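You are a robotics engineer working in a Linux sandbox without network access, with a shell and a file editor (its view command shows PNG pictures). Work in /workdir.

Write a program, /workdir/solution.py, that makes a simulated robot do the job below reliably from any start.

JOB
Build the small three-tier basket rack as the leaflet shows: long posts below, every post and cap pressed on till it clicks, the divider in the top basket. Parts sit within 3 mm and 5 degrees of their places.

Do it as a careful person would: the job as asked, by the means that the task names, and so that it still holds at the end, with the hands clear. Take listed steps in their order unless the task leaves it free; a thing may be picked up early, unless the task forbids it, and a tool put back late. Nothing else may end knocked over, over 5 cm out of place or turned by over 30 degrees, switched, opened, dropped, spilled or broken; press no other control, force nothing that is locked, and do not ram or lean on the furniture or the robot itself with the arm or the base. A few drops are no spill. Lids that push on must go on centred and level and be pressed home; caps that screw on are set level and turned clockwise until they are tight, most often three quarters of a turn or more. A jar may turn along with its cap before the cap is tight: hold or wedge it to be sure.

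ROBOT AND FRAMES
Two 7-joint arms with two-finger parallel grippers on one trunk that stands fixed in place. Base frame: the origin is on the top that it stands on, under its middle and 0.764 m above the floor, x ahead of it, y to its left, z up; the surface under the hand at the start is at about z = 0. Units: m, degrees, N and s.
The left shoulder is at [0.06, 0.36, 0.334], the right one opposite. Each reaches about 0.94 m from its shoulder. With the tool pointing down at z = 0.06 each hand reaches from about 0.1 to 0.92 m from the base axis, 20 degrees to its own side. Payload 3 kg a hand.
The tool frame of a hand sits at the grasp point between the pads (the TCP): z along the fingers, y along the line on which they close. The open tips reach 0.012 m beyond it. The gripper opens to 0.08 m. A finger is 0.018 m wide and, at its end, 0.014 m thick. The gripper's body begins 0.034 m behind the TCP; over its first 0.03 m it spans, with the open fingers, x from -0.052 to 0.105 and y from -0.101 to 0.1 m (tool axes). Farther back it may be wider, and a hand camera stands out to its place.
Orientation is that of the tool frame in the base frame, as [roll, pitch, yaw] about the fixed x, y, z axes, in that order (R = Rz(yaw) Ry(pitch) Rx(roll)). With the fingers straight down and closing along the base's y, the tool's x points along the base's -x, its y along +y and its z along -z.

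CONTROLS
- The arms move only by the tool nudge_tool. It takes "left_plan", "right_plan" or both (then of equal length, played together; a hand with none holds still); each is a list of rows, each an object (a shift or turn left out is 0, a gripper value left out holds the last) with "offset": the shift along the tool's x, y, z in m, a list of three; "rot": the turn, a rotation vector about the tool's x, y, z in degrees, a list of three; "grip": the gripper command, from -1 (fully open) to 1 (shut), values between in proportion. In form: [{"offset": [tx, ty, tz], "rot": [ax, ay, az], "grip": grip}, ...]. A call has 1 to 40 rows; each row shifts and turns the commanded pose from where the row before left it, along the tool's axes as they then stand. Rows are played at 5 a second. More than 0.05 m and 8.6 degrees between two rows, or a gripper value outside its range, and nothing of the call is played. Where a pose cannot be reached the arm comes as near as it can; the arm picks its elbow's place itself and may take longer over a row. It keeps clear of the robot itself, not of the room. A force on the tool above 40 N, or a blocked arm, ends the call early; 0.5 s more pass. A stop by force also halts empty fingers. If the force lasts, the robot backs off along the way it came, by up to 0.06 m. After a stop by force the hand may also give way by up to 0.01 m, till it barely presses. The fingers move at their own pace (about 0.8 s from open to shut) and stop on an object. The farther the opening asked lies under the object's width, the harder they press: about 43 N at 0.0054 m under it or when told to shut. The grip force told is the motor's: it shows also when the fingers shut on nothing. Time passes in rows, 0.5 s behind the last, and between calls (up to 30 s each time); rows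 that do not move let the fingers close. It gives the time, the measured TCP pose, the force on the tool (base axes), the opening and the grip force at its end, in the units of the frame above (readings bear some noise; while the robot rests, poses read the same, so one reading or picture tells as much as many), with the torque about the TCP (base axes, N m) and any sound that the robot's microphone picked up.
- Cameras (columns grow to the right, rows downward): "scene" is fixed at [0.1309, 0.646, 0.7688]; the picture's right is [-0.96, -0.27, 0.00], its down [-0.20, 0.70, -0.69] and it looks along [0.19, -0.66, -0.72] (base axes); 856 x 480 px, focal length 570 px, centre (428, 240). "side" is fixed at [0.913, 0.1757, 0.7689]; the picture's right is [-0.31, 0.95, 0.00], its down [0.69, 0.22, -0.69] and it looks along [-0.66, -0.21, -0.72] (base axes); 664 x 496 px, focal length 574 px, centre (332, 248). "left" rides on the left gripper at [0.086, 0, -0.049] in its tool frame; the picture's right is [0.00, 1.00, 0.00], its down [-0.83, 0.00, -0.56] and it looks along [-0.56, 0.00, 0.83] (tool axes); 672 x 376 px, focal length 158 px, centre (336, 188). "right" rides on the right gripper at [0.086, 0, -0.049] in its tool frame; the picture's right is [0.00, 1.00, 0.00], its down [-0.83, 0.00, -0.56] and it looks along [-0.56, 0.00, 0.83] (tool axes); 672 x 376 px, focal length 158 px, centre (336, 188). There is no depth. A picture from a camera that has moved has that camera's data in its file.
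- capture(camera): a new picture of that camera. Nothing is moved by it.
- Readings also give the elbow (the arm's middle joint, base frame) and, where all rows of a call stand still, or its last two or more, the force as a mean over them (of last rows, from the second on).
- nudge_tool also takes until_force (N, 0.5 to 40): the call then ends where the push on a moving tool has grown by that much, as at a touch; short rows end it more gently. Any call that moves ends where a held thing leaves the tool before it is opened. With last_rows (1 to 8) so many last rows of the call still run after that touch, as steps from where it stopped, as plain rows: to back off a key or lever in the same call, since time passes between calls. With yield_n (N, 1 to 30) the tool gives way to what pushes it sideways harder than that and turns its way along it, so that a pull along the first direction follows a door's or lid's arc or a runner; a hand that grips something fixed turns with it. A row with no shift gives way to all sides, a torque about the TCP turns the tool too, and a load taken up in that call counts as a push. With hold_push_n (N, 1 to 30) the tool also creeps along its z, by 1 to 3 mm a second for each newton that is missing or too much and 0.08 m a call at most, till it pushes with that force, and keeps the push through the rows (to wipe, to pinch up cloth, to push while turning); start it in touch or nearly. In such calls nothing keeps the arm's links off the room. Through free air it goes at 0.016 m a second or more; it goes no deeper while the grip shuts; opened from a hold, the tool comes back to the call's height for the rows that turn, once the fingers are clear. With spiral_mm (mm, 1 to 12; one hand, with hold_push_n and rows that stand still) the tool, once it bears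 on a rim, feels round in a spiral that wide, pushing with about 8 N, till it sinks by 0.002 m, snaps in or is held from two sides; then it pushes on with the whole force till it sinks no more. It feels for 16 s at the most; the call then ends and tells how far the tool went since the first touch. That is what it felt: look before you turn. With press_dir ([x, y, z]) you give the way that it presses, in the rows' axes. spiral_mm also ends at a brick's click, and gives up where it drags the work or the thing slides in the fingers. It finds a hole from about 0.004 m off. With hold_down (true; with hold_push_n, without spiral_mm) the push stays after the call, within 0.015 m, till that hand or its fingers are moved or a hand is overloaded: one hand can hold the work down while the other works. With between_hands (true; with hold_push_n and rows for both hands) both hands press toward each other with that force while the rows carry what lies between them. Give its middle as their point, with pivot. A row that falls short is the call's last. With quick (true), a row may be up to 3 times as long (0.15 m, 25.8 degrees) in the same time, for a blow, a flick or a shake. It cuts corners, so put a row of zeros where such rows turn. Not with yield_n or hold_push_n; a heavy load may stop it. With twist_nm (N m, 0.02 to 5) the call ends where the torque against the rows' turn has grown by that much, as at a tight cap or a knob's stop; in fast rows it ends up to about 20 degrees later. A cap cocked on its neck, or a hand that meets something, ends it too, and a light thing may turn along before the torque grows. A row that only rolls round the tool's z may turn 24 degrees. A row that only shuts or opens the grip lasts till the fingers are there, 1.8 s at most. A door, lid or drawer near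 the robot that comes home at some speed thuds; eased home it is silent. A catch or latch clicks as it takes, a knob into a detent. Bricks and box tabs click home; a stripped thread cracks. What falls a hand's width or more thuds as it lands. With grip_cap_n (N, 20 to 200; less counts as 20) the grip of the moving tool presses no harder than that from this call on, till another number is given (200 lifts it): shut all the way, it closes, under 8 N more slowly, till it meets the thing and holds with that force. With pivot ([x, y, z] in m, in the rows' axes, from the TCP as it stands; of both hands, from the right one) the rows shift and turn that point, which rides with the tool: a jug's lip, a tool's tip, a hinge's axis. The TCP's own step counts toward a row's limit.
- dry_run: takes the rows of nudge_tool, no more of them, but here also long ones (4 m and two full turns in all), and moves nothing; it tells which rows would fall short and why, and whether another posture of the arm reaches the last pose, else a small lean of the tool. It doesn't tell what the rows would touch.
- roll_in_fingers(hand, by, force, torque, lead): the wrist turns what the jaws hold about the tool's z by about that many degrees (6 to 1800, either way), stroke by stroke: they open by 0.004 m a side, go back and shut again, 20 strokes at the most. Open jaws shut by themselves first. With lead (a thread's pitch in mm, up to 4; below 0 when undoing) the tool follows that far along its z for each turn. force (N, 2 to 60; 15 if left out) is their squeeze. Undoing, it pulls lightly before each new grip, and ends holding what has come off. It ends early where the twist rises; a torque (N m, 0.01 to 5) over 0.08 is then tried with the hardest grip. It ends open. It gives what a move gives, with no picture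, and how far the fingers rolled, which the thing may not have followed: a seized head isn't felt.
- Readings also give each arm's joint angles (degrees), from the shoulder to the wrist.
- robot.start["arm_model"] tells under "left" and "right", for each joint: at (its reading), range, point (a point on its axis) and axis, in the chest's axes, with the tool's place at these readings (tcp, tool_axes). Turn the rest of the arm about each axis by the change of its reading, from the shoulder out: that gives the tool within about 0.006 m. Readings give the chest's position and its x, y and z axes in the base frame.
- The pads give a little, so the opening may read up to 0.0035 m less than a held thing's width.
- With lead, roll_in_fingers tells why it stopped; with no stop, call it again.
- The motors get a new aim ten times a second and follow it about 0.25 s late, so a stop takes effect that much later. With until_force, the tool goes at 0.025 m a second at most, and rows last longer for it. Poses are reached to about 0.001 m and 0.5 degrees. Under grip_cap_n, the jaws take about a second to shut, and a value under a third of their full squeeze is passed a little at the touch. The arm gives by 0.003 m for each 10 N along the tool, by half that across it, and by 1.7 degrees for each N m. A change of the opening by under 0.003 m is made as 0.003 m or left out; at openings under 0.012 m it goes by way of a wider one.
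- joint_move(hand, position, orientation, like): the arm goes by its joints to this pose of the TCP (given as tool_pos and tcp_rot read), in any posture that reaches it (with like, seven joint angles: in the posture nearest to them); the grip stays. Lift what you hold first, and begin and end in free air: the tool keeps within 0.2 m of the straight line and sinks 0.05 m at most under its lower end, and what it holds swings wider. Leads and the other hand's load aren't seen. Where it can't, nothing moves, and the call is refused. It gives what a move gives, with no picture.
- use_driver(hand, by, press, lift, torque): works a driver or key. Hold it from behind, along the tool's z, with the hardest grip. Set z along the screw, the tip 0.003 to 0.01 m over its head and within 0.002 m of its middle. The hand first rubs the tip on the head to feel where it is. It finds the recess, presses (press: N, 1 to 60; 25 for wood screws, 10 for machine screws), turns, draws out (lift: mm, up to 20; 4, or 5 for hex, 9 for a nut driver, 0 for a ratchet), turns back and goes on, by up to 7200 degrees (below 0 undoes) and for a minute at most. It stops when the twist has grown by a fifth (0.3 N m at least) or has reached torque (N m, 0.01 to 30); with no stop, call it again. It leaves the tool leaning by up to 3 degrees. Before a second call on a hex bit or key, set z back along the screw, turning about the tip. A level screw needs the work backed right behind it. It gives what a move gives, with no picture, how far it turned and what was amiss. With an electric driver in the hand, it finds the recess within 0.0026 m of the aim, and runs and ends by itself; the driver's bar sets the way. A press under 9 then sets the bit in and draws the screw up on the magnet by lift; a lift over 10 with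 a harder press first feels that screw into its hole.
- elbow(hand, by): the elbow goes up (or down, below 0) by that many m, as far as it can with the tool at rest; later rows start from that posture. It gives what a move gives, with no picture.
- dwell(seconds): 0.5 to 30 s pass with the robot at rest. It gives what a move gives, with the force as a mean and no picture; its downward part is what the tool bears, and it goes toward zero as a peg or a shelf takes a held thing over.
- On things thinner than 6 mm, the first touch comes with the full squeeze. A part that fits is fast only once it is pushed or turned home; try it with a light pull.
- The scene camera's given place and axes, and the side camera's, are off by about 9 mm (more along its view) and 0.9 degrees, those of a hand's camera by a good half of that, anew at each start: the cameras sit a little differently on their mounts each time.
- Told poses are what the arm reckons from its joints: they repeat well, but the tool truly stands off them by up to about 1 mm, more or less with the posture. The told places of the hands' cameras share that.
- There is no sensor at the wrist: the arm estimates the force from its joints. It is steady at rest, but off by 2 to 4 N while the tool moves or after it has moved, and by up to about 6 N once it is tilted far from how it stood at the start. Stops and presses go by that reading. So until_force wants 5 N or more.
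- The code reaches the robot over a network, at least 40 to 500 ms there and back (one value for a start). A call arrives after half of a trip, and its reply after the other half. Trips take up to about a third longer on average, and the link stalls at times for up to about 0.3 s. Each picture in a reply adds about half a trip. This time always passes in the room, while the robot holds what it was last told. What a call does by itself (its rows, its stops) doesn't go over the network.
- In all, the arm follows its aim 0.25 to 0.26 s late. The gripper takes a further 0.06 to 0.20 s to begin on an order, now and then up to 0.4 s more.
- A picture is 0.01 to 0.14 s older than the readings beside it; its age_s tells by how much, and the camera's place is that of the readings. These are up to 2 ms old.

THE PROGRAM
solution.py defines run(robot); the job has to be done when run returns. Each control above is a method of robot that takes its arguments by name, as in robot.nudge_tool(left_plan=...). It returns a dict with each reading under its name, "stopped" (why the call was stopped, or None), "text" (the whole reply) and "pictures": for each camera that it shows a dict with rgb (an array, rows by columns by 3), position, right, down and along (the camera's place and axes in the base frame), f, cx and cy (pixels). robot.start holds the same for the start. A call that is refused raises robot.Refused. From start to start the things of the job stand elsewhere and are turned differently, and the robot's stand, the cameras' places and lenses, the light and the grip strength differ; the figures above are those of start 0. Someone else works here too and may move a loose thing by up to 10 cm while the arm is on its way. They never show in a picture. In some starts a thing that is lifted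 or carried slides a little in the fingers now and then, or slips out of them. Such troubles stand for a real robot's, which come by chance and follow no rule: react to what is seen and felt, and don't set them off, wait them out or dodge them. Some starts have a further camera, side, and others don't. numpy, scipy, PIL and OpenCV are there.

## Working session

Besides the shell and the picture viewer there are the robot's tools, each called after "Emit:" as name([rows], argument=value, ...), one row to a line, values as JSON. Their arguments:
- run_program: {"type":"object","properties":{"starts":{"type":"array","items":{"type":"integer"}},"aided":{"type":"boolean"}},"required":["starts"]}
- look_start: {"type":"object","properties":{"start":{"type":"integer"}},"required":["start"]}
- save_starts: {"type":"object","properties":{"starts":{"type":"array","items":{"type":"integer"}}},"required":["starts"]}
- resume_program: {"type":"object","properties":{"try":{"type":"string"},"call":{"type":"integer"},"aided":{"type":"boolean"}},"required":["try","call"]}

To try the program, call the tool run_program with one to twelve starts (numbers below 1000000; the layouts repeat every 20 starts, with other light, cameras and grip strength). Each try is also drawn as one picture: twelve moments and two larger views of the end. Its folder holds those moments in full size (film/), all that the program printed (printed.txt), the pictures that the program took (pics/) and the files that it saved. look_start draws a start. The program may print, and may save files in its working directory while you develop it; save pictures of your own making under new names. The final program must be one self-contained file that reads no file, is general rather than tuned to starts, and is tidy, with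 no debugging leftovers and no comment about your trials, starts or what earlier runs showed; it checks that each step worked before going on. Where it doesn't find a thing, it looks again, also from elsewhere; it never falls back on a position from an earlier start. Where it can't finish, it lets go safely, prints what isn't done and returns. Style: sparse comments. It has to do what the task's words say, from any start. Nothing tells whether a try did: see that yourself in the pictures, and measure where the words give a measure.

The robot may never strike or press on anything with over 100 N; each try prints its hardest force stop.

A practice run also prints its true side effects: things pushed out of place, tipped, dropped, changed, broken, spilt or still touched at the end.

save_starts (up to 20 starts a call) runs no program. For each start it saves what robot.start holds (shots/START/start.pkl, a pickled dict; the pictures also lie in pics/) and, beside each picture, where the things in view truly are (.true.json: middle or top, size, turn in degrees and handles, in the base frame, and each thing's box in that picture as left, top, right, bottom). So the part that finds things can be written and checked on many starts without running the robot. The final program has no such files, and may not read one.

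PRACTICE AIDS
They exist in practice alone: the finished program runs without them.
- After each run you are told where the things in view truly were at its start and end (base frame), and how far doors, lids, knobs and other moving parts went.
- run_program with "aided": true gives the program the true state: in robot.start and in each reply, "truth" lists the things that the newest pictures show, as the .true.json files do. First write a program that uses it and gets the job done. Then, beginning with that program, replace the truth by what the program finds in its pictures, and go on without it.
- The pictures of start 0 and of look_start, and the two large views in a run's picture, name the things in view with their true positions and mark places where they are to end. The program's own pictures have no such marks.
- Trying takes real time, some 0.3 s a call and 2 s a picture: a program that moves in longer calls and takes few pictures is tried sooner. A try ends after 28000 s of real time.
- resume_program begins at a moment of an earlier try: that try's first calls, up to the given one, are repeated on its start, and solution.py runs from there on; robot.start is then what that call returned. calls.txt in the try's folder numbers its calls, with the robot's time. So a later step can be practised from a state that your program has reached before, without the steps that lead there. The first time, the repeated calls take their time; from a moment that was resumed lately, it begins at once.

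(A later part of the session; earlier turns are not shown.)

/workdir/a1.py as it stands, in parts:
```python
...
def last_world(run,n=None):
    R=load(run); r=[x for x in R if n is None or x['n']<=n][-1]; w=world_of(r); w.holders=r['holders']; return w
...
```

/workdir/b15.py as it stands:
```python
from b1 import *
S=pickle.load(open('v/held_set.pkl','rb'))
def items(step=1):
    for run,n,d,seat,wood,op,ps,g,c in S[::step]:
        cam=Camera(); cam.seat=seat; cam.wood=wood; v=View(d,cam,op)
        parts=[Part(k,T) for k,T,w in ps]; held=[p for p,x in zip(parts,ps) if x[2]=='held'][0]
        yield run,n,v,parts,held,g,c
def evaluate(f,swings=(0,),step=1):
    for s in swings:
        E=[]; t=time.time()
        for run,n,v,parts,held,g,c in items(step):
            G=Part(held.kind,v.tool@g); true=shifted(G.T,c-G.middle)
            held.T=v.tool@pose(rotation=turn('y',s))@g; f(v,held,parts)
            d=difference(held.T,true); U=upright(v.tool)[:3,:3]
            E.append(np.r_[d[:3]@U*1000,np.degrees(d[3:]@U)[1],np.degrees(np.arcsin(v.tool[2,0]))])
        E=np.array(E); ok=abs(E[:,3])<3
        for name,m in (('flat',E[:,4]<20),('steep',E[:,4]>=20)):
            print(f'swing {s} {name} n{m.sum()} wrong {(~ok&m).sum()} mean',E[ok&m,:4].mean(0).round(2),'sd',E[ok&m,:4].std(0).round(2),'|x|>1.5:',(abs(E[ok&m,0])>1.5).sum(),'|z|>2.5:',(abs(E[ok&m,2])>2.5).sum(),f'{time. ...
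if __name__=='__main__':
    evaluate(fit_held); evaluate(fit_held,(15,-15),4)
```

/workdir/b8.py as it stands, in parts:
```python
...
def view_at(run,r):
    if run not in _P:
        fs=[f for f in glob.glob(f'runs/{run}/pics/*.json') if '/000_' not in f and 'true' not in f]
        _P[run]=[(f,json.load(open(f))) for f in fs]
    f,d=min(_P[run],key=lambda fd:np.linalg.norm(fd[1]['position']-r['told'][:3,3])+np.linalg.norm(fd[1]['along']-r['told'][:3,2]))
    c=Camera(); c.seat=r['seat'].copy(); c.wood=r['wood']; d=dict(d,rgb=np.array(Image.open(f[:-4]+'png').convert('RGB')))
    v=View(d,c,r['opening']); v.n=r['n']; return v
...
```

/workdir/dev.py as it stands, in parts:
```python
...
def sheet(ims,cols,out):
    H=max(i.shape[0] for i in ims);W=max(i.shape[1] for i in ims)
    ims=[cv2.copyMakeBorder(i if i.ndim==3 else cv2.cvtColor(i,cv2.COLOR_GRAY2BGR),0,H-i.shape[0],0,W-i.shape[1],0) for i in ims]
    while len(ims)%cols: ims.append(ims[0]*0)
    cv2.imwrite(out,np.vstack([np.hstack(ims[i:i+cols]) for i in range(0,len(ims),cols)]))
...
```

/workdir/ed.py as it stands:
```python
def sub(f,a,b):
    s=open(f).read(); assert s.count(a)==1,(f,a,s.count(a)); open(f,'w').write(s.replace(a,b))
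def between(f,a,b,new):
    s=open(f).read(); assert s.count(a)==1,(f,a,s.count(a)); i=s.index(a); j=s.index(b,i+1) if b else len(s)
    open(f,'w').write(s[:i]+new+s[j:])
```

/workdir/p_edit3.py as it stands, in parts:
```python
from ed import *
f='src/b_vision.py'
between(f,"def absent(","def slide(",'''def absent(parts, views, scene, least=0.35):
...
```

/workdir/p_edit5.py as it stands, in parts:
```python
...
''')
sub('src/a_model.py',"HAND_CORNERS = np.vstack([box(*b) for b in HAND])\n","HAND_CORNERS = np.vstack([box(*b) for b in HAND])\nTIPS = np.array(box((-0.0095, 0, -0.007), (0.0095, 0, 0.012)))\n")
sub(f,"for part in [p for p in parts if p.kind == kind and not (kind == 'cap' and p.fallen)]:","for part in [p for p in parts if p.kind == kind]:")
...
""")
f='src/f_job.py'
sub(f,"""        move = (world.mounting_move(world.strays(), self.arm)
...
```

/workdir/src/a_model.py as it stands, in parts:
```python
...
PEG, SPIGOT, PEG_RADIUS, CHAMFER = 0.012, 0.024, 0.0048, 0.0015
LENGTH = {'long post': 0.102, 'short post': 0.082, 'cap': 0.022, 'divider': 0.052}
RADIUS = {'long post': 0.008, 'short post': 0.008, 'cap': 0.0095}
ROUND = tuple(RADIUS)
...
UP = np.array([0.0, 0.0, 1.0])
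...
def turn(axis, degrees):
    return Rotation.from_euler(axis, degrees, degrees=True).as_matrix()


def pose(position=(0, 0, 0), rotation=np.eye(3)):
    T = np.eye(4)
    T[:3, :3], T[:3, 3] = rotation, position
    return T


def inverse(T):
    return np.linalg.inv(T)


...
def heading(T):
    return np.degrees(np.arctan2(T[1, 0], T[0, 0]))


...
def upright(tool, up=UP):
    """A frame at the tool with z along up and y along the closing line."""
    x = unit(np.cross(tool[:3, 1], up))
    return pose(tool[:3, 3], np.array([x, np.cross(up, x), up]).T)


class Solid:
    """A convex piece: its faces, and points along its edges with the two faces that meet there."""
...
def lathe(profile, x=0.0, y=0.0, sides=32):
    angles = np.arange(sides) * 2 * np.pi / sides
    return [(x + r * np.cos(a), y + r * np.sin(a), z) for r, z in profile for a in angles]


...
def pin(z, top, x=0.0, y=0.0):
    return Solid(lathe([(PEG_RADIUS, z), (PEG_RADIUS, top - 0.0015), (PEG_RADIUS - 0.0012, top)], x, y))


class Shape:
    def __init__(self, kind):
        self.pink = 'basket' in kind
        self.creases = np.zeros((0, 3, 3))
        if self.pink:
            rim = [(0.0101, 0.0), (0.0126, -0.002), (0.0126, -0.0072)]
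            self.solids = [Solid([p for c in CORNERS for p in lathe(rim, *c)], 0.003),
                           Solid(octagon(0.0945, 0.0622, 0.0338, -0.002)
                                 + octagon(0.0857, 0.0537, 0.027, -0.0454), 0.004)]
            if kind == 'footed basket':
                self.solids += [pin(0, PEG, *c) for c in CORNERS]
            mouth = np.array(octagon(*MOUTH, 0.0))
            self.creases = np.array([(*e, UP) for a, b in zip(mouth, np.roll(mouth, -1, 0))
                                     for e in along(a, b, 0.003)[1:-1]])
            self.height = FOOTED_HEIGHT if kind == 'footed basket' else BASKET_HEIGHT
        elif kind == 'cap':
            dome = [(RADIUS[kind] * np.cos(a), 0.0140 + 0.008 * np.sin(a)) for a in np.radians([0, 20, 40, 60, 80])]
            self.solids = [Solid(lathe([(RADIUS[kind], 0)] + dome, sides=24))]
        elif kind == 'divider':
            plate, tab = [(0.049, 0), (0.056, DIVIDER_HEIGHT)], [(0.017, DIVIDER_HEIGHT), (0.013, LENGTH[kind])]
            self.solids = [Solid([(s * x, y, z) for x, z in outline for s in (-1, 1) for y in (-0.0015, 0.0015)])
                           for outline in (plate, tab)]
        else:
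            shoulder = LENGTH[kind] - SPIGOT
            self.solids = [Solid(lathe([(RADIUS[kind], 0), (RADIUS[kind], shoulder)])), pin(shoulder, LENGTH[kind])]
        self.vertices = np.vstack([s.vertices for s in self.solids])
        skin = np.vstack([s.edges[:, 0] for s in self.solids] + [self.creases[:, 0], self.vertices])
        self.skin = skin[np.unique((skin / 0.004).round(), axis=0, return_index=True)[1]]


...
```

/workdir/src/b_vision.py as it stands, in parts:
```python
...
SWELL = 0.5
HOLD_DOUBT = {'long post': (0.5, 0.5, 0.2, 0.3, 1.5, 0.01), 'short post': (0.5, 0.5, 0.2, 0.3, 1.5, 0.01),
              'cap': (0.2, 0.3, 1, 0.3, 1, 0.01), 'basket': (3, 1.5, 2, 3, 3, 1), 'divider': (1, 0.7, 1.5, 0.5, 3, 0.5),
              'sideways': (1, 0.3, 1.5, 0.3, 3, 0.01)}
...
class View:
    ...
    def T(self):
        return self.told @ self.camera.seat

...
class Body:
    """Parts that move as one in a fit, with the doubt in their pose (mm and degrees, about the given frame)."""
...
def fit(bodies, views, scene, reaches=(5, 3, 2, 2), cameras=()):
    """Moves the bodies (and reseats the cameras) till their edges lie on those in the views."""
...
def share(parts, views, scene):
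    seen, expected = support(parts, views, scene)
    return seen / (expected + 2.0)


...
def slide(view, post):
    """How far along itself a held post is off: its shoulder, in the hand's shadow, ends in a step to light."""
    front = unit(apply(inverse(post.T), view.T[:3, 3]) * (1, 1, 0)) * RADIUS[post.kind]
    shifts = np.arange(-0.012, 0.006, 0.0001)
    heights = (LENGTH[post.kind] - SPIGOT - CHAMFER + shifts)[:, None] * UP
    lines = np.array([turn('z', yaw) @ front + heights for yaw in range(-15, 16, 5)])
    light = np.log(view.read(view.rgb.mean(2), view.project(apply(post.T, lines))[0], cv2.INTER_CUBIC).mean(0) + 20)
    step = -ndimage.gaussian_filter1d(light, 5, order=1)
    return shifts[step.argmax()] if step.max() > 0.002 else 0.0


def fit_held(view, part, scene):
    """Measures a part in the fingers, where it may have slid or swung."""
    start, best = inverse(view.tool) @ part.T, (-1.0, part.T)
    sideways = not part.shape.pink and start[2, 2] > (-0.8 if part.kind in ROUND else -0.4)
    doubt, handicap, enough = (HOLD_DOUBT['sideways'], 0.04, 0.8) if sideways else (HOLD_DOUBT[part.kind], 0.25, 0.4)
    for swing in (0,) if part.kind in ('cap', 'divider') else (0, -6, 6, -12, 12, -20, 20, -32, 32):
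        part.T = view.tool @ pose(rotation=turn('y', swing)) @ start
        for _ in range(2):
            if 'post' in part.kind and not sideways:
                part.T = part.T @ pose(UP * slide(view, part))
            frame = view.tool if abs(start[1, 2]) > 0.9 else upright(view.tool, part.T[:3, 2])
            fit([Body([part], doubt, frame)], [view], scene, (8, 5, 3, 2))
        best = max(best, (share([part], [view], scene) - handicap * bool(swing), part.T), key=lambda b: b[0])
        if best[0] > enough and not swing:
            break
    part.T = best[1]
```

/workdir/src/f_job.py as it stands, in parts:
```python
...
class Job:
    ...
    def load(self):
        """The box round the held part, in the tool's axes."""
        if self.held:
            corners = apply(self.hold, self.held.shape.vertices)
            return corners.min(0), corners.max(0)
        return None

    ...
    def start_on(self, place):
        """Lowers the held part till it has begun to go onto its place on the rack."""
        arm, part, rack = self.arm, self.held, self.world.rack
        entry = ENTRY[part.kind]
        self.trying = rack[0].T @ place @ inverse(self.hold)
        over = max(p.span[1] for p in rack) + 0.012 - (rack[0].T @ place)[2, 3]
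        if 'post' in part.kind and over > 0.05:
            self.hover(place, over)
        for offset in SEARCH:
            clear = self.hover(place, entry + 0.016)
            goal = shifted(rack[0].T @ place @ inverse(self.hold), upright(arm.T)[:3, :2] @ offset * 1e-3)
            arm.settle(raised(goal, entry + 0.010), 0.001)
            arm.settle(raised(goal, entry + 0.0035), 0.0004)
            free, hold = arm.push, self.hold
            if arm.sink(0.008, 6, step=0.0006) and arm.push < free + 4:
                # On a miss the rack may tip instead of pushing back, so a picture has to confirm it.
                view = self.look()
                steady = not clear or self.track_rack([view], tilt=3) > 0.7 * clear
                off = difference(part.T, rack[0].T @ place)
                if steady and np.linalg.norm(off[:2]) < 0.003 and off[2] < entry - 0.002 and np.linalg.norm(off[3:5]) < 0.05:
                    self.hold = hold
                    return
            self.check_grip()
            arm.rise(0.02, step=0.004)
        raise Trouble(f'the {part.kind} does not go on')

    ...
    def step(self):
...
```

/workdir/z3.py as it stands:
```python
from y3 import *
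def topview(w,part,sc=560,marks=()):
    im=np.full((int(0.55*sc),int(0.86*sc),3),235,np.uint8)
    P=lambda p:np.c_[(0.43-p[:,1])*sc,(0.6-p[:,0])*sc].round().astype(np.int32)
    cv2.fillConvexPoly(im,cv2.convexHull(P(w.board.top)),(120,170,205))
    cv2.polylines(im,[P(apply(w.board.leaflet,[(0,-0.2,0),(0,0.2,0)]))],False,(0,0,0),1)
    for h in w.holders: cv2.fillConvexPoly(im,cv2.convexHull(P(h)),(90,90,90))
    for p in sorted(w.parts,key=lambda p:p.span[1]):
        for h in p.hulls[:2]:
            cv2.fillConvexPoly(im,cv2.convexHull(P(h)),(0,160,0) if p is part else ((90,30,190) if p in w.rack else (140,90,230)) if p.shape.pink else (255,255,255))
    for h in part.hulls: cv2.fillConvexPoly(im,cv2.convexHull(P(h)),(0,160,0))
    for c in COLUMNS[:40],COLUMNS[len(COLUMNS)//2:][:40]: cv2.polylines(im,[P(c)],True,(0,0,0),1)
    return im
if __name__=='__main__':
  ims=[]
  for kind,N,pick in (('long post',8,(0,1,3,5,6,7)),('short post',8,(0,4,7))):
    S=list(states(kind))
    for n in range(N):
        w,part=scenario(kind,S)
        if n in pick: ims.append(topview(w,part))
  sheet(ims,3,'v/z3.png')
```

```bash
cd /workdir && python3 - <<'E'
from ed import *
sub('src/a_model.py',"""            shoulder = LENGTH[kind] - SPIGOT
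            self.solids = [Solid(lathe([(RADIUS[kind], 0), (RADIUS[kind], shoulder)])), pin(shoulder, LENGTH[kind])]
""","""            radius, shoulder = RADIUS[kind], LENGTH[kind] - SPIGOT
            barrel = lathe([(radius - 0.0008, 0), (radius, 0.0008), (radius, shoulder)])
            self.solids = [Solid(barrel), pin(shoulder, LENGTH[kind])]
""")
sub('src/b_vision.py',"""HOLD_DOUBT = {'long post': (0.5, 0.5, 0.2, 0.3, 1.5, 0.01), 'short post': (0.5, 0.5, 0.2, 0.3, 1.5, 0.01),""",
"""HOLD_DOUBT = {'long post': (0.4, 0.5, 0.2, 0.3, 1, 0.01), 'short post': (0.4, 0.5, 0.2, 0.3, 1, 0.01),""")
sub('src/b_vision.py',"""    return shifts[step.argmax()] if step.max() > 0.002 else 0.0
""","""    shift = shifts[step.argmax()]
    return shift if step.max() > 0.002 and not -0.0015 < shift < 0.003 else 0.0
""")
between('src/b_vision.py',"def fit_held(view, part, scene):",None,'''def fit_held(view, part, scene):
    """Measures a part in the fingers, where it may have slid or swung."""
    start, best = inverse(view.tool) @ part.T, (-1.0, part.T)
    sideways = not part.shape.pink and start[2, 2] > (-0.8 if part.kind in ROUND else -0.4)
    doubt, handicap, enough = (HOLD_DOUBT['sideways'], 0.04, 0.8) if sideways else (HOLD_DOUBT[part.kind], 0.25, 0.4)
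    hangs = 'post' in part.kind and not sideways
    if hangs:
        start = start @ pose(UP * slide(view, part))
    for swing in (0,) if hangs or part.kind in ('cap', 'divider') else (0, -6, 6, -12, 12, -20, 20, -32, 32):
        part.T = view.tool @ pose(rotation=turn('y', swing)) @ start
        for _ in range(1 if hangs else 2):
            frame = view.tool if abs(start[1, 2]) > 0.9 else upright(view.tool, part.T[:3, 2])
            fit([Body([part], doubt, frame)], [view], scene, (8, 5, 3, 2))
        best = max(best, (share([part], [view], scene) - handicap * bool(swing), part.T), key=lambda b: b[0])
        if best[0] > enough and not swing:
            break
    part.T = best[1]
''')
sub('src/f_job.py',"np.linalg.norm(off[:2]) < 0.003 and off[2] < entry - 0.002 and np.linalg.norm(off[3:5]) < 0.05:",
"np.linalg.norm(off[:2]) < 0.004 and off[2] < entry - 0.001 and np.linalg.norm(off[3:5]) < 0.08:")
E
./mk.sh; head -30 b1.py; cat > b19.py <<'E'
from b15 import *
evaluate(fit_held)
E
python3 b19.py 0
```

```text
built
from a1 import *
def desc(m):
    if not m: return None
    T=m.part.T@m.grasp.T
    return (m.part.kind,m.arm.name,round(m.cost,1),'yaw',round(np.degrees(np.arctan2(-T[0,1],T[1,1]))),'skew',round(abs(m.grasp.T[2,1]),2),'open',m.grasp.opening,None if m.spot is None else (m.spot[:3,3]*1000).round().tolist(),(m.part.middle*1000).round().tolist())
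if __name__=='__main__':
  for run,n in (('024_start63',125),('023_start60',None),('023_start63',None),('023_start71',200)):
    w=last_world(run,n); part=[p for p in w.loose if p.fallen and p.kind=='long post'][0]
    t=time.time(); m=w.rescuing_move(part); print(run,desc(m),round(time.time()-t,1))
swing 0 flat n85 wrong 0 mean [-0.09 -0.02  0.22  0.17] sd [0.69 0.54 0.67 0.41] |x|>1.5: 6 |z|>2.5: 0 7s
swing 0 steep n11 wrong 0 mean [-0.25  0.17  0.44  0.07] sd [0.5  0.42 0.86 0.29] |x|>1.5: 0 |z|>2.5: 0 7s
```

```bash
cd /workdir && cat tail.py | head -120; cat lg.py; cat sh.sh; cat a1.py | head -60
```

```text
# ---- development logging (not part of the final program)
import pickle, traceback, time as _time
np.set_printoptions(precision=2, suppress=True, linewidth=200)
_log = []; _views = []; _S = {'n': 0, 'job': None}
def log(*a):
    with open('log.txt', 'a') as f: print(*a, file=f)
def _mm(v): return np.round(np.asarray(v) * 1000, 1)
def _d(A, B):
    d = difference(A, B); return np.r_[d[:3] * 1000, np.degrees(d[3:])].round(1)
_call = Link.call
def call(self, control, **k):
    r = _call(self, control, **k); _S['n'] += 1
    if r['time'] > _S.get('limit', 2000): raise RuntimeError('development time limit')
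    h = k.get('hand') or ('left' if 'left_plan' in k else 'right' if 'right_plan' in k or not (_S['job'] and getattr(_S['job'], 'arm', None)) else _S['job'].arm.name)
    odd = [l for l in r['text'].splitlines() if ':' not in l or not (l.startswith(('left_', 'right_', 'chest', 'time', 'truth', 'things')))]
    odd = [l for l in odd if 'joints allow' not in l]
    log(f"  #{_S['n']} t{r['time']:.0f} {h[0]}{len(k.get(h + '_plan', [])) or control} {_mm(r[h + '_tool_pos'])} F{np.round(r[h + '_ft_force'], 1)} w{r[h + '_gripper_width'] * 1000:.1f}",
        f"u{k['until_force']}" if 'until_force' in k else '', np.round(r[h + '_joint angles']).astype(int) if (len(k.get(h + '_plan', [])) > 8 or control != 'nudge_tool') and 'until_force' not in k else '', ' | '.join(odd)[:200])
    return r
Link.call = call
_look = Arm.look
def look(self):
    b = self.bias.copy(); rob = self.link.robot; cap = rob.capture; got = []
    class P:
        def capture(s, **k): got.append(cap(**k)); return got[0]
    self.link.robot = P()
    try: v = _look(self)
    finally: self.link.robot = rob
    _S['n'] += 1; v.n = _S['n']; v.hand = self.name; v.truth = got[0].get('truth'); v.opening = self.opening; _S['view'] = v
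    log(f"  #{_S['n']} look {self.name} bias{_mm(self.bias)}")
    return v
Arm.look = look
def _snap(tag):
    j = _S['job']; v = _S.get('view')
    if v is None or j.world.board is None: return
    rec = dict(tag=tag, n=v.n, hand=v.hand, opening=v.opening, seat=v.camera.seat.copy(), wood=v.camera.wood, truth=v.truth, told=v.told,
               parts=[(p.kind, p.T.copy(), 'rack' if p in j.world.rack else 'held' if p is j.held else 'loose') for p in j.world.parts],
               extra=[{k: x for k, x in vars(p).items() if k not in ('kind', 'T', 'shape', 'sightings')} for p in j.world.parts],
               arms=[dict({k: x for k, x in vars(a).items() if k not in ('link', 'camera')}, camera=dict(vars(a.camera))) for a in j.world.arms], arm=j.arm and j.arm.name,
               board=dict(vars(j.world.board)), to_do=[(k, list(T)) for k, T in j.world.to_do], hold=j.hold, calls=_S['n'], holders=j.world.holders)
    with open('snaps.pkl', 'ab') as f: pickle.dump(rec, f)
def restore(robot, rec):
    j = Job.__new__(Job); j.link = Link(robot); arms = []; _S['job'] = j; _S['n'] = rec['calls']
    j.link.call('dwell', seconds=0.5)
    for d in rec['arms']:
        a = Arm.__new__(Arm); vars(a).update(d); a.link = j.link; a.camera = Camera(); vars(a.camera).update(d['camera']); arms.append(a)
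        if a.aim is None: a.aim = a.T
    w = j.world = World(arms); w.board = Board.__new__(Board); vars(w.board).update(rec['board']); w.to_do = rec['to_do']; w.holders = rec['holders']
    j.held = j.helper = j.trying = j.spot = None; j.tours = 2; j.side_moves = Counter(); j.errand = False; j.grasped = j.hold = rec['hold']; j.arm = {a.name: a for a in arms}.get(rec['arm'])
    for (k, T, where), extra in zip(rec['parts'], rec['extra']):
        p = Part(k, T); vars(p).update(extra); (w.rack if where == 'rack' else w.loose).append(p)
        if where == 'held': j.held = p
    return j
def _wrap(name, after=None):
    f = getattr(Job, name)
    def g(self, *a, **k):
        _S['job'] = self; t = _time.process_time()
        info = ''
        if a and isinstance(a[0], Move) and a[0].grasp:
            m = a[0]; T = m.part.T @ m.grasp.T
            info = f'{m.part.kind} {_mm(m.part.middle)} {m.arm.name} cost {m.cost:.1f} yaw {np.degrees(np.arctan2(-T[0, 1], T[1, 1])):.0f} pitch {np.degrees(np.arcsin(T[2, 0])):.0f} lean {lean(m.part.T):.0f} open {m.grasp.opening * 1000:.0f}' + (f' spot {_mm(m.spot[:3, 3])} lean {lean(m.spot):.0f}' if m.spot is not None else '')
        if name != 'sight': log(f'{name} {info}')
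        hold = self.hold
        try: r = f(self, *a, **k)
        except Trouble as e:
            log(f'TROUBLE in {name}: {e}'); _snap(name + ' trouble'); raise
        if after: after(self, hold, r)
        _snap(name)
        return r
    setattr(Job, name, g)
_jlook = Job.look
def jlook(j):
    hold = j.hold; v = _jlook(j)
    if j.held: log(f'  sight hold change {_d(j.hold, hold)}'); _snap('sight')
    return v
Job.look = jlook
_track = Job.track_rack
def track(j, views, *a, **k):
    r = _track(j, views, *a, **k); T = j.world.rack[0].T
    log(f'  rack {_mm(T[:3, 3])} {heading(T):.1f} lean {lean(T):.1f} share {r:.2f} views {len(views)}'); return r
Job.track_rack = track
def _mounted(j, *_):
    p = j.world.rack[-1]; log('  mounted', p.kind, 'clicked', p.clicked, f'rack {_mm(j.world.rack[0].T[:3, 3])} {heading(j.world.rack[0].T):.1f}')
_adopt = Job.adopt
def adopt(j, part):
    kind, slots = j.world.to_do[0]
    if kind == part.kind and slots and np.linalg.norm((part.middle - j.world.rack[0].middle)[:2]) < 0.115: log('  note adopt', kind, 'apart', min(round(1000 * apart(kind, j.world.rack[0].T @ T, part.T), 1) for T in slots), _d(part.T, j.world.rack[0].T @ slots[0])[:5])
    return _adopt(j, part)
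Job.adopt = adopt
def _lies(j, *_):
    if any(p.sightings or lean(p.T) > 5 for p in j.world.loose): log('  note lies', [(p.kind, _mm(p.middle).round().astype(int).tolist(), round(lean(p.T))) for p in j.world.loose if p.sightings or lean(p.T) > 5])
def _listed(j, *_):
    log('  parts', [(p.kind, _mm(p.middle).round().astype(int).tolist(), round(lean(p.T))) for p in j.world.loose], 'missing', j.world.missing())
for _n, _a in (('first_survey', None), ('update', None), ('find', _listed), ('take', None), ('put_down', None), ('mount', _mounted), ('let_go', None), ('back_off', None), ('press_pair', None), ('shift', None), ('hand_over', None), ('roll', None), ('survey', _lies), ('recheck', None)):
    if hasattr(Job, _n): _wrap(_n, _a)
_run = run
def run(robot):
    try: experiment(restore(robot, pickle.loads(STATE))) if 'STATE' in globals() else _run(robot)
    except Exception:
        log(traceback.format_exc()); print(traceback.format_exc()[-600:])
    print('cpu', round(_time.process_time()), 'calls', _S['n'])
# python3 lg.py RUN [all] : compact event log
import sys,re,glob
for d in [f'/workdir/runs/{sys.argv[1]}_start{s}' for s in sys.argv[2:]] or sorted(glob.glob(f'/workdir/runs/{sys.argv[1]}*')):
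    print('==',d.split('/')[-1]); out=[]; last=''
    try: L=open(d+'/log.txt').read().splitlines()
    except OSError: continue
    for l in L:
        m=re.match(r'  #(\d+) t(\d+)',l)
        if m:
            last=f'#{m[1]}'
            if 'heard' in l: out.append('*'+l.split('heard:')[1].split('|')[0].strip())
            if 'stopped' in l and 'as much as was asked' not in l: out.append(f'[{last} '+l[l.index('stopped'):][:90]+']')
        elif l.startswith('take'):
            w=l.split(); out.append(f"\n{last} take {l[5:].split('[')[0]}{'L' if 'left' in l else 'R'} c{w[w.index('cost')+1]}")
        elif l.startswith('  sight'):
            v=[float(x) for x in l.split('[')[1].split(']')[0].split()]; big=max(map(abs,v[:3]))>1.5 or max(map(abs,v[3:]))>2
            out.append('s'+(str(v) if big else ''))
        elif l.startswith('  mounted'):
            out.append('ok')
        elif l.startswith('TROUBLE'): out.append(f'\n{last} '+l)
        elif l.startswith(('shift','roll','hand_over')): out.append('\n'+last+' '+l[:60])
        elif l.startswith(('put_down','press_pair')): out.append(('\n'+last+' ' if l[1]=='r' else '')+l.strip())
        elif l.startswith('  parts'): out.append('upd missing'+l.split('missing')[1])
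        elif l.startswith('Traceback') or 'Error' in l: out.append('\n'+l)
        elif l.startswith('  note dry'): out.append('d')
        elif l.startswith('  note'): out.append(l[6:])
    print(' '.join(out)); print('end',[l[:14] for l in L if l.startswith('  #') and ' t' in l][-1:])
show () 
{ 
    awk -v a=$2 -v b=$3 '{ if (match($0,/^  #[0-9]+/)) n=substr($0,4,RLENGTH-3)+0; if (n>=a && n<=b) print }' runs/$1/log.txt | grep -v '#.* look ' | cut -c1-${4:-190}
}
from z3 import *
def last_world(run,n=None):
    R=load(run); r=[x for x in R if n is None or x['n']<=n][-1]; w=world_of(r); w.holders=r['holders']; return w
if __name__=='__main__':
  ims=[]
  for run,n in (('023_start60',None),('023_start63',None),('023_start71',200)):
    w=last_world(run,n); part=[p for p in w.loose if p.fallen and p.kind=='long post'][0]
    room=w.room(part); print(run,part.middle*1000,part.T[:3,2],'roofs',room.roofs(part))
    A=w.takes(room,part,[g for g in grasps(part) if g.drawback<LYING]); B=w.takes(room,part,grasps(part,True))
    print([(m.arm.name,round(m.cost,1)) for m in A],[(m.arm.name,round(m.cost,1)) for m in B])
    for m in A+B:
        T=part.T@m.grasp.T; h=held_as(part.kind,m.grasp.T)
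        print('  ',m.arm.name,'pitch',np.degrees(np.arcsin(T[2,0])).round(),'grasp z',m.grasp.T[2,3].round(3),'rest',lean(rest(part.kind,h)),w.free_spot(m.arm,part,m.grasp.T)[0])
    for group in [[p] for p in w.loose if p.shape.pink]+[w.rack]:
        others=[p for p in w.parts if p not in group and p is not part]; R=Room(w.board,others,w.holders)
        print(group[0].kind,R.roofs(part),w.reach(R,part,grasps(part,True)).cost,len(w.slides(group)))
    ims.append(topview(w,part,700))
  sheet(ims,2,'v/a1.png')
```

```bash
cd /workdir && cat b5.py; cat b8.py; cat inj.py inj2.py cfg.py; for s in 86 88 91 92 93 95; do echo == $s; grep -n -i "Looking again\|INJ\|Not done\|built" runs/026_start$s/printed.txt | cut -c1-140 | head -16; done
```

```text
from b1 import *
from a3 import job_of
w=last_world('025_start77',1100); part=[p for p in w.loose if p.kind=='divider'][0]
T0=part.T
for k in range(3):
    t=time.time(); m=w.rescuing_move(part); print(desc(m),m and m.slides,time.time()-t)
    if not m or not m.slides: break
    part.T=m.spot
if m and not m.slides:
    j=job_of(w); giver=m.arm; g=held_as(part.kind,m.grasp.T); T=part.T@m.grasp.T
    t=time.time()
    A=w.meeting(giver,part,g)
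    P=A@inverse(g); giver.op=0.039; m2=w.taking_over(giver,A,part,P); B=P@m2.grasp.T
    giver.aim=raised(T,0.03); j.arm=giver; j.held=part; j.hold=inverse(g); r1=j.route(giver,A,0.039); giver.aim=A
    was=part.T; part.T=P; j.arm,j.helper,j.held=m2.arm,giver,None; r2=j.route(m2.arm,raised(B,0.06),0.016); m2.arm.aim=B; m2.arm.op=0.003
    j.held=part; j.hold=inverse(m2.grasp.T); giver.aim=A@pose(UP*-0.08); r3=j.route(giver,pose((0.40,0.62*giver.side,0.5),pointing(30*giver.side)),0.064)
    print(giver.name,'A',A.round(2),giver.solve([A])[0][0].round(),'B',B.round(2),round(m2.cost,1),'lean',round(lean(P)),[r and len(r) for r in (r1,r2,r3)],f'{time.time()-t:.0f}s')
    print('open place', j.open_place() is not None)
print(m2.grasp.T.round(3), g.round(3))
from b1 import *
import glob, json
_P={}
def view_at(run,r):
    if run not in _P:
        fs=[f for f in glob.glob(f'runs/{run}/pics/*.json') if '/000_' not in f and 'true' not in f]
        _P[run]=[(f,json.load(open(f))) for f in fs]
    f,d=min(_P[run],key=lambda fd:np.linalg.norm(fd[1]['position']-r['told'][:3,3])+np.linalg.norm(fd[1]['along']-r['told'][:3,2]))
    c=Camera(); c.seat=r['seat'].copy(); c.wood=r['wood']; d=dict(d,rgb=np.array(Image.open(f[:-4]+'png').convert('RGB')))
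    v=View(d,c,r['opening']); v.n=r['n']; return v
def case(run,n,R):
    i=[k for k,r in enumerate(R) if r['tag']=='sight' and r['n']==n][0]; r=R[i]; v=view_at(run,r)
    parts=[Part(k,T) for k,T,where in r['parts']]; held=[p for p,x in zip(parts,r['parts']) if x[2]=='held'][0]
    g=[x for x in R[:i] if x['tag'] in ('take','hand_over')][-1]['hold']
    return r,v,parts,held,g

# ---- development only: let the held part go somewhere on its way
_rng = np.random.default_rng(); _D = {'rows': None}
_call1 = Link.call
def _dropping(self, control, **k):
    j = _S['job']
    key = j and j.arm and f'{j.arm.name}_plan'
    if control != 'nudge_tool' or not j or not j.held or _D['rows'] is None or key not in k or 'until_force' in k or not j.gripped():
        return _call1(self, control, **k)
    rows = k[key]
    if len(rows) <= _D['rows']:
        _D['rows'] -= len(rows); return _call1(self, control, **k)
    n = _D['rows']; _D['rows'] = None
    rows = [dict(r) for r in rows[:n + 3]]; rows[n]['grip'] = float(1 - (GRIPPED[j.held.kind] + 0.012) / 0.04)
    log(f'  note INJECT {j.held.kind}')
    _call1(self, control, **{key: rows})
    self.reply = dict(_call1(self, control, **{key: [{'grip': 1.0}]}), stopped='the held thing left the tool')
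    return self.reply
Link.call = _dropping

# ---- development only: which carries are dropped, and the truth beside the estimates
_N = {'long post': 'long post', 'short post': 'short post', 'post cap': 'cap', 'small basket': 'basket', 'basket divider': 'divider', 'small footed basket': 'footed basket'}
_T = {'last': [], 'count': Counter(), 'dragged': 0}
_look2 = Arm.look
def _look3(self):
    v = _look2(self)
    if v.truth: _T['last'] = v.truth
    return v
Arm.look = _look3
def _true(j, part):
    c = [t for t in _T['last'] if _N.get(t['name']) == part.kind]
    if not c: return ''
    t = min(c, key=lambda t: np.linalg.norm(np.array(t['centre']) - part.middle))
    return f"est {_mm(part.middle)} axis {part.T[:3, 2].round(2)} true {_mm(t['centre'])} " + str({k: v for k, v in t.items() if k not in ('name', 'centre', 'box', 'size', 'foot_top_z', 'handles')})[:150]
_take2 = Job.take
def _take3(j, move):
    stray = move.part.fallen
    _take2(j, move)
    if stray: log('  note gripped', round(j.arm.opening * 1000, 1), 'as', _d(j.hold, np.eye(4)))
    else:
        key = (move.part.kind, move.spot is not None); _T['count'][key] += 1
        if _T['count'][key] in DROPS.get(key, ()): _D['rows'] = int(_rng.integers(*ROWS[move.part.kind]))
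Job.take = _take3
_app = Job.approach
def _app2(j, move):
    try: return _app(j, move)
    finally:
        if move.part.fallen: log('  truth', _true(j, move.part))
Job.approach = _app2
_sv = Job.survey
def _sv2(j, unsure=None):
    try: return _sv(j, unsure)
    finally:
        for p in j.world.loose:
            if p.sightings and p is not j.held: log('  truth', p.kind, _true(j, p))
Job.survey = _sv2
_choose = Job.choose
def _choose2(j):
    w = j.world; t = _time.process_time()
    if STOP(j): raise RuntimeError('development stop')
    m = FORCE(j)
    if m: log('  note FORCED'); return m
    try: return _choose(j)
    finally: log(f'  planned in {_time.process_time() - t:.0f} s')
Job.choose = _choose2
def force_shift(j):
    w = j.world; group = w.rack; basket = [p for p in group if p.shape.pink][-1]
    for shift in sorted(w.slides(group), key=lambda s: -np.linalg.norm(s))[:6]:
        moved = [Part(p.kind, shifted(p.T, shift)) for p in group if p is not basket]
        after = Room(w.board, [p for p in w.parts if p not in group] + moved, w.holders)
        choices = [g._replace(T=spin @ g.T) for g in grasps(basket) for spin in spins(basket.kind)]
        move = w.sliding_move(w.room(basket), after, basket, choices, shift)
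        if move: log('  note shift by', _mm(shift)); return move
DROPS = {('divider', False): (1,)} if _rng.random() < 0.67 else {}
ROWS = {'basket': (0, 30), 'short post': (0, 18), 'cap': (0, 20), 'divider': (0, 18), 'long post': (0, 16)}
FORCE = lambda j: None
STOP = lambda j: False
_S['limit'] = 2100
== 86
1:Looking again: the short post has swung in the fingers.
2:Looking again: the short post has swung in the fingers.
3:Looking again: the short post has swung in the fingers.
4:Looking again: right arm: the held thing left the tool.
5:Looking again: the right hand met something.
6:Looking again: the fingers met something at the divider.
7:Looking again: the fingers met something at the divider.
8:Looking again: the right hand met something.
9:Looking again: the right hand met something.
10:Looking again: the right hand met something.
11:Looking again: the right hand met something.
12:Looking again: the right hand met something.
13:Looking again: the right hand met something.
14:Not done: divider (1).
== 88
1:Looking again: the short post does not go on.
2:Looking again: right arm: the held thing left the tool.
3:Looking again: the hands cannot meet.
4:Looking again: the hands cannot meet.
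5:Looking again: the hands cannot meet.
6:Looking again: the hands cannot meet.
7:Looking again: the hands cannot meet.
8:Looking again: the hands cannot meet.
9:Looking again: the hands cannot meet.
10:Looking again: the hands cannot meet.
11:Looking again: the hands cannot meet.
12:Not done: divider (1).
== 91
1:Looking again: the basket is no longer where it was.
2:Looking again: left arm: the held thing left the tool.
3:Looking again: the fingers did not shut on the divider as they should.
4:Looking again: the fingers did not shut on the divider as they should.
5:Looking again: the hands cannot meet.
6:Looking again: the hands cannot meet.
7:Looking again: the hands cannot meet.
8:Looking again: the hands cannot meet.
9:Looking again: the hands cannot meet.
10:Looking again: the hands cannot meet.
11:Looking again: the hands cannot meet.
== 92
1:Looking again: left arm: the held thing left the tool.
2:Looking again: no divider is within reach.
3:Looking again: no divider is within reach.
4:Looking again: no divider is within reach.
== 93
1:Looking again: left arm: the held thing left the tool.
2:Looking again: no divider is within reach.
3:Looking again: no divider is within reach.
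4:Looking again: no divider is within reach.
5:Looking again: no divider is within reach.
6:Looking again: no divider is within reach.
== 95
1:Looking again: left arm: the held thing left the tool.
2:Looking again: no divider is within reach.
3:Looking again: no divider is within reach.
4:Looking again: no divider is within reach.
5:Looking again: no divider is within reach.
6:Looking again: no divider is within reach.
7:Looking again: no divider is within reach.
8:Looking again: no divider is within reach.
9:Looking again: no divider is within reach.
10:Looking again: no divider is within reach.
11:Not done: divider (1).
```

```bash
cd /workdir && . ./sh.sh; n=$(grep -n "INJECT" runs/026_start86/log.txt | cut -d: -f1); tail -n +$n runs/026_start86/log.txt | grep -v '#.* look \|  rack \|^update\|^survey\|^back_off' | awk '/^take/{p=1} /TROUBLE in take/{print; p=0} p' | cut -c1-170 | head -90
```

```text
take divider [482.4 -84.2  11.5] right cost 2.8 yaw 21 pitch -8 lean 90 open 52 spot [473.  -60.   11.5] lean 90
  #1037 t1682 l2 [315.4  19.9 270.7] F[-0.8 -0.8 -0.3] w80.0   
  #1038 t1684 l8 [345.9 241.1 355.1] F[ 1.2 -1.6  0. ] w80.0   
  #1039 t1686 l7 [372.  430.5 428. ] F[-0.2 -1.1 -1.5] w80.0   
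  #1040 t1688 ljoint_move [372.1 430.2 428.2] F[0.6 2.2 1.4] w80.0  [ -9 -48  -2 147  -3  76  10] 
  #1041 t1690 l7 [398.5 620.9 499.7] F[-0.3 -0.6  0.3] w80.0   
  #1042 t1692 ljoint_move [398.5 620.4 500. ] F[-0.1  1.  -1.1] w80.0  [-26 -24  -9 118  -4  85  -4] 
  #1043 t1693 ljoint_move [398.7 620.2 500.2] F[-0.3 -0.5 -0.5] w80.0  [ -3 -27 -26 118 -12  86   4] 
  #1044 t1696 r8 [ 415.1 -425.4  365.8] F[ 0.  -0.2  0.3] w52.0   
  #1045 t1697 rjoint_move [ 415.1 -425.7  366.1] F[-0.6  0.3 -1.2] w52.0  [ -8 -37  -2 149  -1  65   2] 
  #1046 t1699 r8 [ 431.4 -231.4  232.1] F[-0.8  1.3 -1.1] w52.0   
  #1047 t1700 rjoint_move [ 431.4 -231.7  232.3] F[ 0.4  1.3 -1.6] w52.0  [ 14 -21   6 158   1  37  11] 
  #1048 t1702 r6 [443.6 -92.3 137.5] F[-0.4 -0.4 -0.4] w52.0   
  #1049 t1704 r4 [443.9 -93.   38.2] F[-0.5  0.5 -1.3] w52.0   
  truth est [484.9 -83.   11.5] axis [ 0.37 -0.93  0.  ] true [482. -84.  11.] {'yaw': -51.0, 'tilt': 90}
  #1051 t1705 r1 [446.1 -91.3  32.7] F[-0.3 -1.6  4.6] w51.8   
  #1052 t1706 r1 [446.  -91.3  32.4] F[-3.8 -4.6 12.1] w51.7   
TROUBLE in take: the right hand met something
take divider [482.1 -84.   12.2] right cost 4.4 yaw 21 pitch -8 lean 90 open 52 spot [472.6 -59.8  12.2] lean 90
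  #1070 t1737 r14 [420.2 -92.3 252.6] F[-1.   0.8 -0.5] w52.0  [ 21 -12  15 144  10  46 -83] 
  #1071 t1741 r13 [443.9 -92.3 237.9] F[-0.5  0.3 -1.2] w52.0  [  9 -10  26 146   4  35  11] 
  #1072 t1742 rjoint_move [443.9 -92.6 237.8] F[-0.3  0.6 -0.8] w52.0  [ 25  -9  10 146  -1  35  15] 
  #1073 t1744 r7 [443.1 -92.6  39.2] F[-0.2 -0.4 -0.8] w52.0   
  truth est [484.8 -83.   12. ] axis [ 0.37 -0.93  0.  ] true [483. -84.  11.] {'yaw': -50.0, 'tilt': 90}
  #1075 t1746 r1 [446.1 -91.6  32.2] F[-1.8 -0.5  4.3] w52.0   
  #1076 t1747 r2 [446.2 -91.3  32.5] F[-0.7  0.  -1. ] w51.8 u9  stopped in row 2 (right hand): the force on the tool changed by as much as was asked; the commanded pose 
  #1077 t1748 r5 [446.4 -91.5  32.3] F[-1.2 -0.2 -1. ] w52.0 u6  stopped in row 3 (right hand): the force on the tool changed by as much as was asked; the commanded pose 
TROUBLE in take: the fingers met something at the divider
take divider [482.2 -83.7  12. ] right cost 5.9 yaw 21 pitch -8 lean 90 open 52 spot [472.7 -59.5  12. ] lean 90
  #1095 t1778 r14 [420.5 -91.8 252.7] F[ 0.1  0.2 -0.7] w52.0  [ 20 -11  16 144  10  46 -84] 
  #1096 t1782 r13 [443.8 -92.5 237.3] F[-0.4  0.  -2. ] w52.0  [  9 -10  27 146   4  35  11] 
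  #1097 t1783 rjoint_move [443.5 -92.3 237.5] F[-0.3 -0.2 -1.6] w52.0  [ 22  -9  13 146   0  35  14] 
  #1098 t1785 r7 [443.7 -92.6  38.9] F[ 0.  -0.2  0. ] w52.0   
  truth est [485.3 -82.8  11.8] axis [ 0.37 -0.93  0.  ] true [483. -84.  11.] {'yaw': -50.0, 'tilt': 90}
  #1100 t1787 r1 [446.5 -91.3  32.5] F[-3.  -0.7  3.9] w52.0   
  #1101 t1788 r3 [446.6 -91.2  32.4] F[-0.4 -0.5  0.9] w52.0 u9  stopped in row 3 (right hand): the force on the tool changed by as much as was asked; the commanded pose 
  #1102 t1789 r5 [446.4 -91.2  32.4] F[-1.4 -0.5  0.5] w52.0 u6  stopped in row 3 (right hand): the force on the tool changed by as much as was asked; the commanded pose 
TROUBLE in take: the fingers met something at the divider
take divider [482.8 -83.3  12. ] right cost 7.4 yaw 21 pitch -8 lean 90 open 52 spot [473.3 -59.1  12. ] lean 90
  #1118 t1818 r14 [421.3 -91.7 252.6] F[-0.2  0.5 -0.6] w52.0  [ 20 -11  15 144  10  47 -83] 
  #1119 t1822 r13 [445.  -92.6 237.8] F[ 0.7 -0.2 -0.1] w52.0  [  9 -10  27 146   4  35  11] 
  #1120 t1823 rjoint_move [444.8 -92.4 238.1] F[-0.3 -0.3  0.1] w52.0  [ 22  -9  13 146   0  35  14] 
  #1121 t1825 r7 [443.6 -92.   38.5] F[-0.4  0.3 -1.5] w52.0   
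  truth est [485.4 -82.3  11.6] axis [ 0.37 -0.93  0.  ] true [483. -83.  11.] {'yaw': -50.0, 'tilt': 90}
  #1123 t1827 r1 [448.1 -91.4  32.1] F[ 0.8 -0.8  3.5] w51.8   
  #1124 t1828 r1 [447.8 -91.2  32.2] F[ 1.7 -5.   8.2] w51.5   
TROUBLE in take: the right hand met something
take divider [483.  -83.   11.6] right cost 8.9 yaw 21 pitch -8 lean 90 open 52 spot [473.5 -58.9  11.6] lean 90
  #1139 t1855 r14 [421.2 -90.5 252.6] F[-0.5  0.9 -0.6] w52.0  [ 27 -11   8 144   8  46 -82] 
  #1140 t1859 r13 [444.8 -91.8 236.8] F[ 0.2 -0.3 -0.1] w52.0  [ 16  -9  19 146   2  35  13] 
  #1141 t1860 rjoint_move [444.7 -91.8 236.9] F[ 0.1  0.5 -0.4] w52.0  [ 24  -9  12 146   0  35  14] 
  #1142 t1862 r7 [444.1 -92.4  38.6] F[-0.4 -0.2 -0.9] w52.0   
  truth est [486.  -82.   11.5] axis [ 0.37 -0.93  0.  ] true [484. -83.  11.] {'yaw': -50.0, 'tilt': 90}
  #1144 t1863 r1 [447.4 -90.4  32.6] F[-2.5 -1.6  3.7] w51.8   
  #1145 t1864 r1 [447.  -90.5  32.4] F[-3.4 -3.5 10.5] w51.8   
TROUBLE in take: the right hand met something
take divider [483.6 -82.7  11.9] right cost 10.5 yaw 22 pitch -8 lean 90 open 52 spot [474.  -58.5  11.9] lean 90
  #1160 t1891 r14 [421.6 -91.3 252.6] F[-0.2  0.1 -0.5] w52.0  [ 27 -11   9 144   8  46 -82] 
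  #1161 t1894 r13 [444.9 -91.8 237.1] F[-0.8  0.6 -0.5] w52.0  [ 16  -9  20 146   2  34  13] 
  #1162 t1895 rjoint_move [444.8 -91.8 237.1] F[ 0.2  1.1 -1.6] w52.0  [ 26  -9  10 146  -1  34  15] 
  #1163 t1897 r7 [445.1 -91.4  39. ] F[ 0.3 -0.1 -1.6] w52.0   
  truth est [486.  -81.4  11.7] axis [ 0.37 -0.93  0.  ] true [484. -83.  11.] {'yaw': -50.0, 'tilt': 90}
  #1165 t1899 r1 [447.3 -90.4  32.8] F[-0.6 -1.8  4.9] w51.8   
  #1166 t1900 r1 [447.2 -90.5  32.4] F[-2.4 -2.2  6.7] w51.8   
TROUBLE in take: the right hand met something
take divider [483.7 -82.3  11.8] right cost 12.0 yaw 22 pitch -8 lean 90 open 52 spot [474.2 -58.1  11.8] lean 90
  #1181 t1926 r14 [421.8 -90.5 252.6] F[ 0.5  0.4 -1.1] w52.0  [ 27 -11   9 144   8  46 -82] 
  #1182 t1929 r13 [444.9 -91.5 236.9] F[-0.3  0.3 -1. ] w52.0  [ 16  -9  20 146   2  34  12] 
  #1183 t1930 rjoint_move [445.  -91.5 236.8] F[ 0.2 -0.3 -0.9] w52.0  [ 22  -9  13 146   0  34  14] 
  #1184 t1932 r7 [444.8 -90.2  38.3] F[ 0.4 -0.4 -1.4] w52.0   
  truth est [486.2 -81.4  11.6] axis [ 0.37 -0.93  0.  ] true [484. -82.  11.] {'yaw': -50.0, 'tilt': 90}
  #1186 t1934 r1 [447.3 -90.   32.6] F[-2.2 -1.2  3.2] w51.8   
  #1187 t1935 r1 [447.1 -90.   32.4] F[-3.5 -2.6  8.1] w51.8   
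TROUBLE in take: the right hand met something
take divider [483.9 -82.1  11.8] right cost 13.5 yaw 22 pitch -8 lean 90 open 52 spot [474.4 -57.9  11.8] lean 90
  #1204 t1964 r14 [421.8 -90.3 253.1] F[-0.6  0.4 -0.8] w52.0  [ 21 -11  15 144   9  46 -83] 
  #1205 t1968 r13 [445.1 -90.9 237.8] F[-0.5  1.4 -1.6] w52.0  [ 10 -10  26 146   3  35  11] 
  #1206 t1969 rjoint_move [444.9 -91.1 237.6] F[-0.3  0.1 -1.1] w52.0  [ 24  -9  12 146  -1  34  14] 
  #1207 t1972 r7 [446.  -91.1  38.7] F[0.1 0.7 0. ] w52.0   
  truth est [486.6 -81.   11.5] axis [ 0.37 -0.93  0.  ] true [484. -82.  11.] {'yaw': -48.0, 'tilt': 90}
  #1209 t1973 r1 [446.8 -89.5  32.9] F[ 0.6 -0.7 -1.1] w52.0   stops so far: 1, the hardest at 40 N | stopped in row 1 (right hand): the force on the tool passed its limi
TROUBLE in take: the right hand met something
take divider [483.7 -82.2  12.1] right cost 15.0 yaw 22 pitch -8 lean 90 open 52 spot [474.2 -58.   12.1] lean 90
  #1223 t1998 r14 [421.4 -90.1 252.7] F[-0.5  0.6 -1. ] w52.0  [ 27 -11   8 144   8  46 -82] stops so far: 1, the hardest at 40 N
  #1224 t2002 r13 [445.4 -91.  237.2] F[-0.8  1.5 -1.3] w52.0  [ 16  -9  19 146   2  35  13] stops so far: 1, the hardest at 40 N
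  #1225 t2003 rjoint_move [445.4 -91.1 237.3] F[-0.9  0.5 -0.5] w52.0  [ 23  -9  13 146   0  35  14] stops so far: 1, the hardest at 40 N
  #1226 t2005 r7 [444.6 -91.7  39. ] F[-1.1 -0.4 -1. ] w52.0   stops so far: 1, the hardest at 40 N
  truth est [486.  -81.2  11.8] axis [ 0.37 -0.93  0.  ] true [484. -82.  11.] {'yaw': -50.0, 'tilt': 90}
  #1228 t2006 r1 [448.4 -90.   32.4] F[-2.8 -1.4  3.4] w51.8   stops so far: 1, the hardest at 40 N
  #1229 t2008 r1 [448.3 -90.   32.3] F[-0.8 -2.4  6.1] w51.8   stops so far: 1, the hardest at 40 N
```

```bash
cd /workdir && ls runs/026_start86/pics | tail -30 | head -30; cat > c1.py <<'E'
from b8 import *
run='026_start86'; R=load(run); r=[x for x in R if x['n']==1050][0]; v=view_at(run,r)
im=Image.fromarray(v.rgb.astype(np.uint8)).crop((136,0,536,376)).resize((1000,940),Image.LANCZOS)
w=last_world(run,1050); part=[p for p in w.loose if p.kind=='divider'][0]
sheet([im,topview(w,part,940)],2,'v/c1.png')
print([ (h.mean(0)*1000).round() for h in w.holders], (w.rack[0].middle*1000).round(), heading(w.rack[0].T))
E
python3 c1.py 0
```

```text
879_left.json
879_left.png
884_left.json
884_left.png
896_left.json
896_left.png
906_left.json
906_left.png
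917_left.json
917_left.png
930_right.json
930_right.png
944_right.json
944_right.png
948_right.json
948_right.png
952_right.json
952_right.png
957_right.json
957_right.png
966_right.json
966_right.png
973_right.json
973_right.png
977_right.json
977_right.png
986_right.json
986_right.png
990_right.json
990_right.pngTraceback (most recent call last):
  File "/workdir/c1.py", line 5, in <module>
    sheet([im,topview(w,part,940)],2,'v/c1.png')
    ~~~~~^^^^^^^^^^^^^^^^^^^^^^^^^^^^^^^^^^^^^^^
  File "/workdir/dev.py", line 44, in sheet
    H=max(i.shape[0] for i in ims);W=max(i.shape[1] for i in ims)
  File "/workdir/dev.py", line 44, in <genexpr>
    H=max(i.shape[0] for i in ims);W=max(i.shape[1] for i in ims)
          ^^^^^^^
AttributeError: 'Image' object has no attribute 'shape'. Did you mean: 'save'?
```

```bash
cd /workdir && sed -i 's/sheet(\[im,/sheet([np.array(im),/' c1.py && python3 c1.py 0
```

```text
[array([260., 186.,  16.]), array([451., -42.,  16.]), array([ 260., -145.,   17.]), array([259., 235.,  17.]), array([ 260., -195.,   17.]), array([259., 285.,  16.]), array([ 260., -245.,   17.]), array([259., 335.,  16.]), array([ 259., -296.,   17.])] [285.  56.  45.] 90.5895692561201
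```

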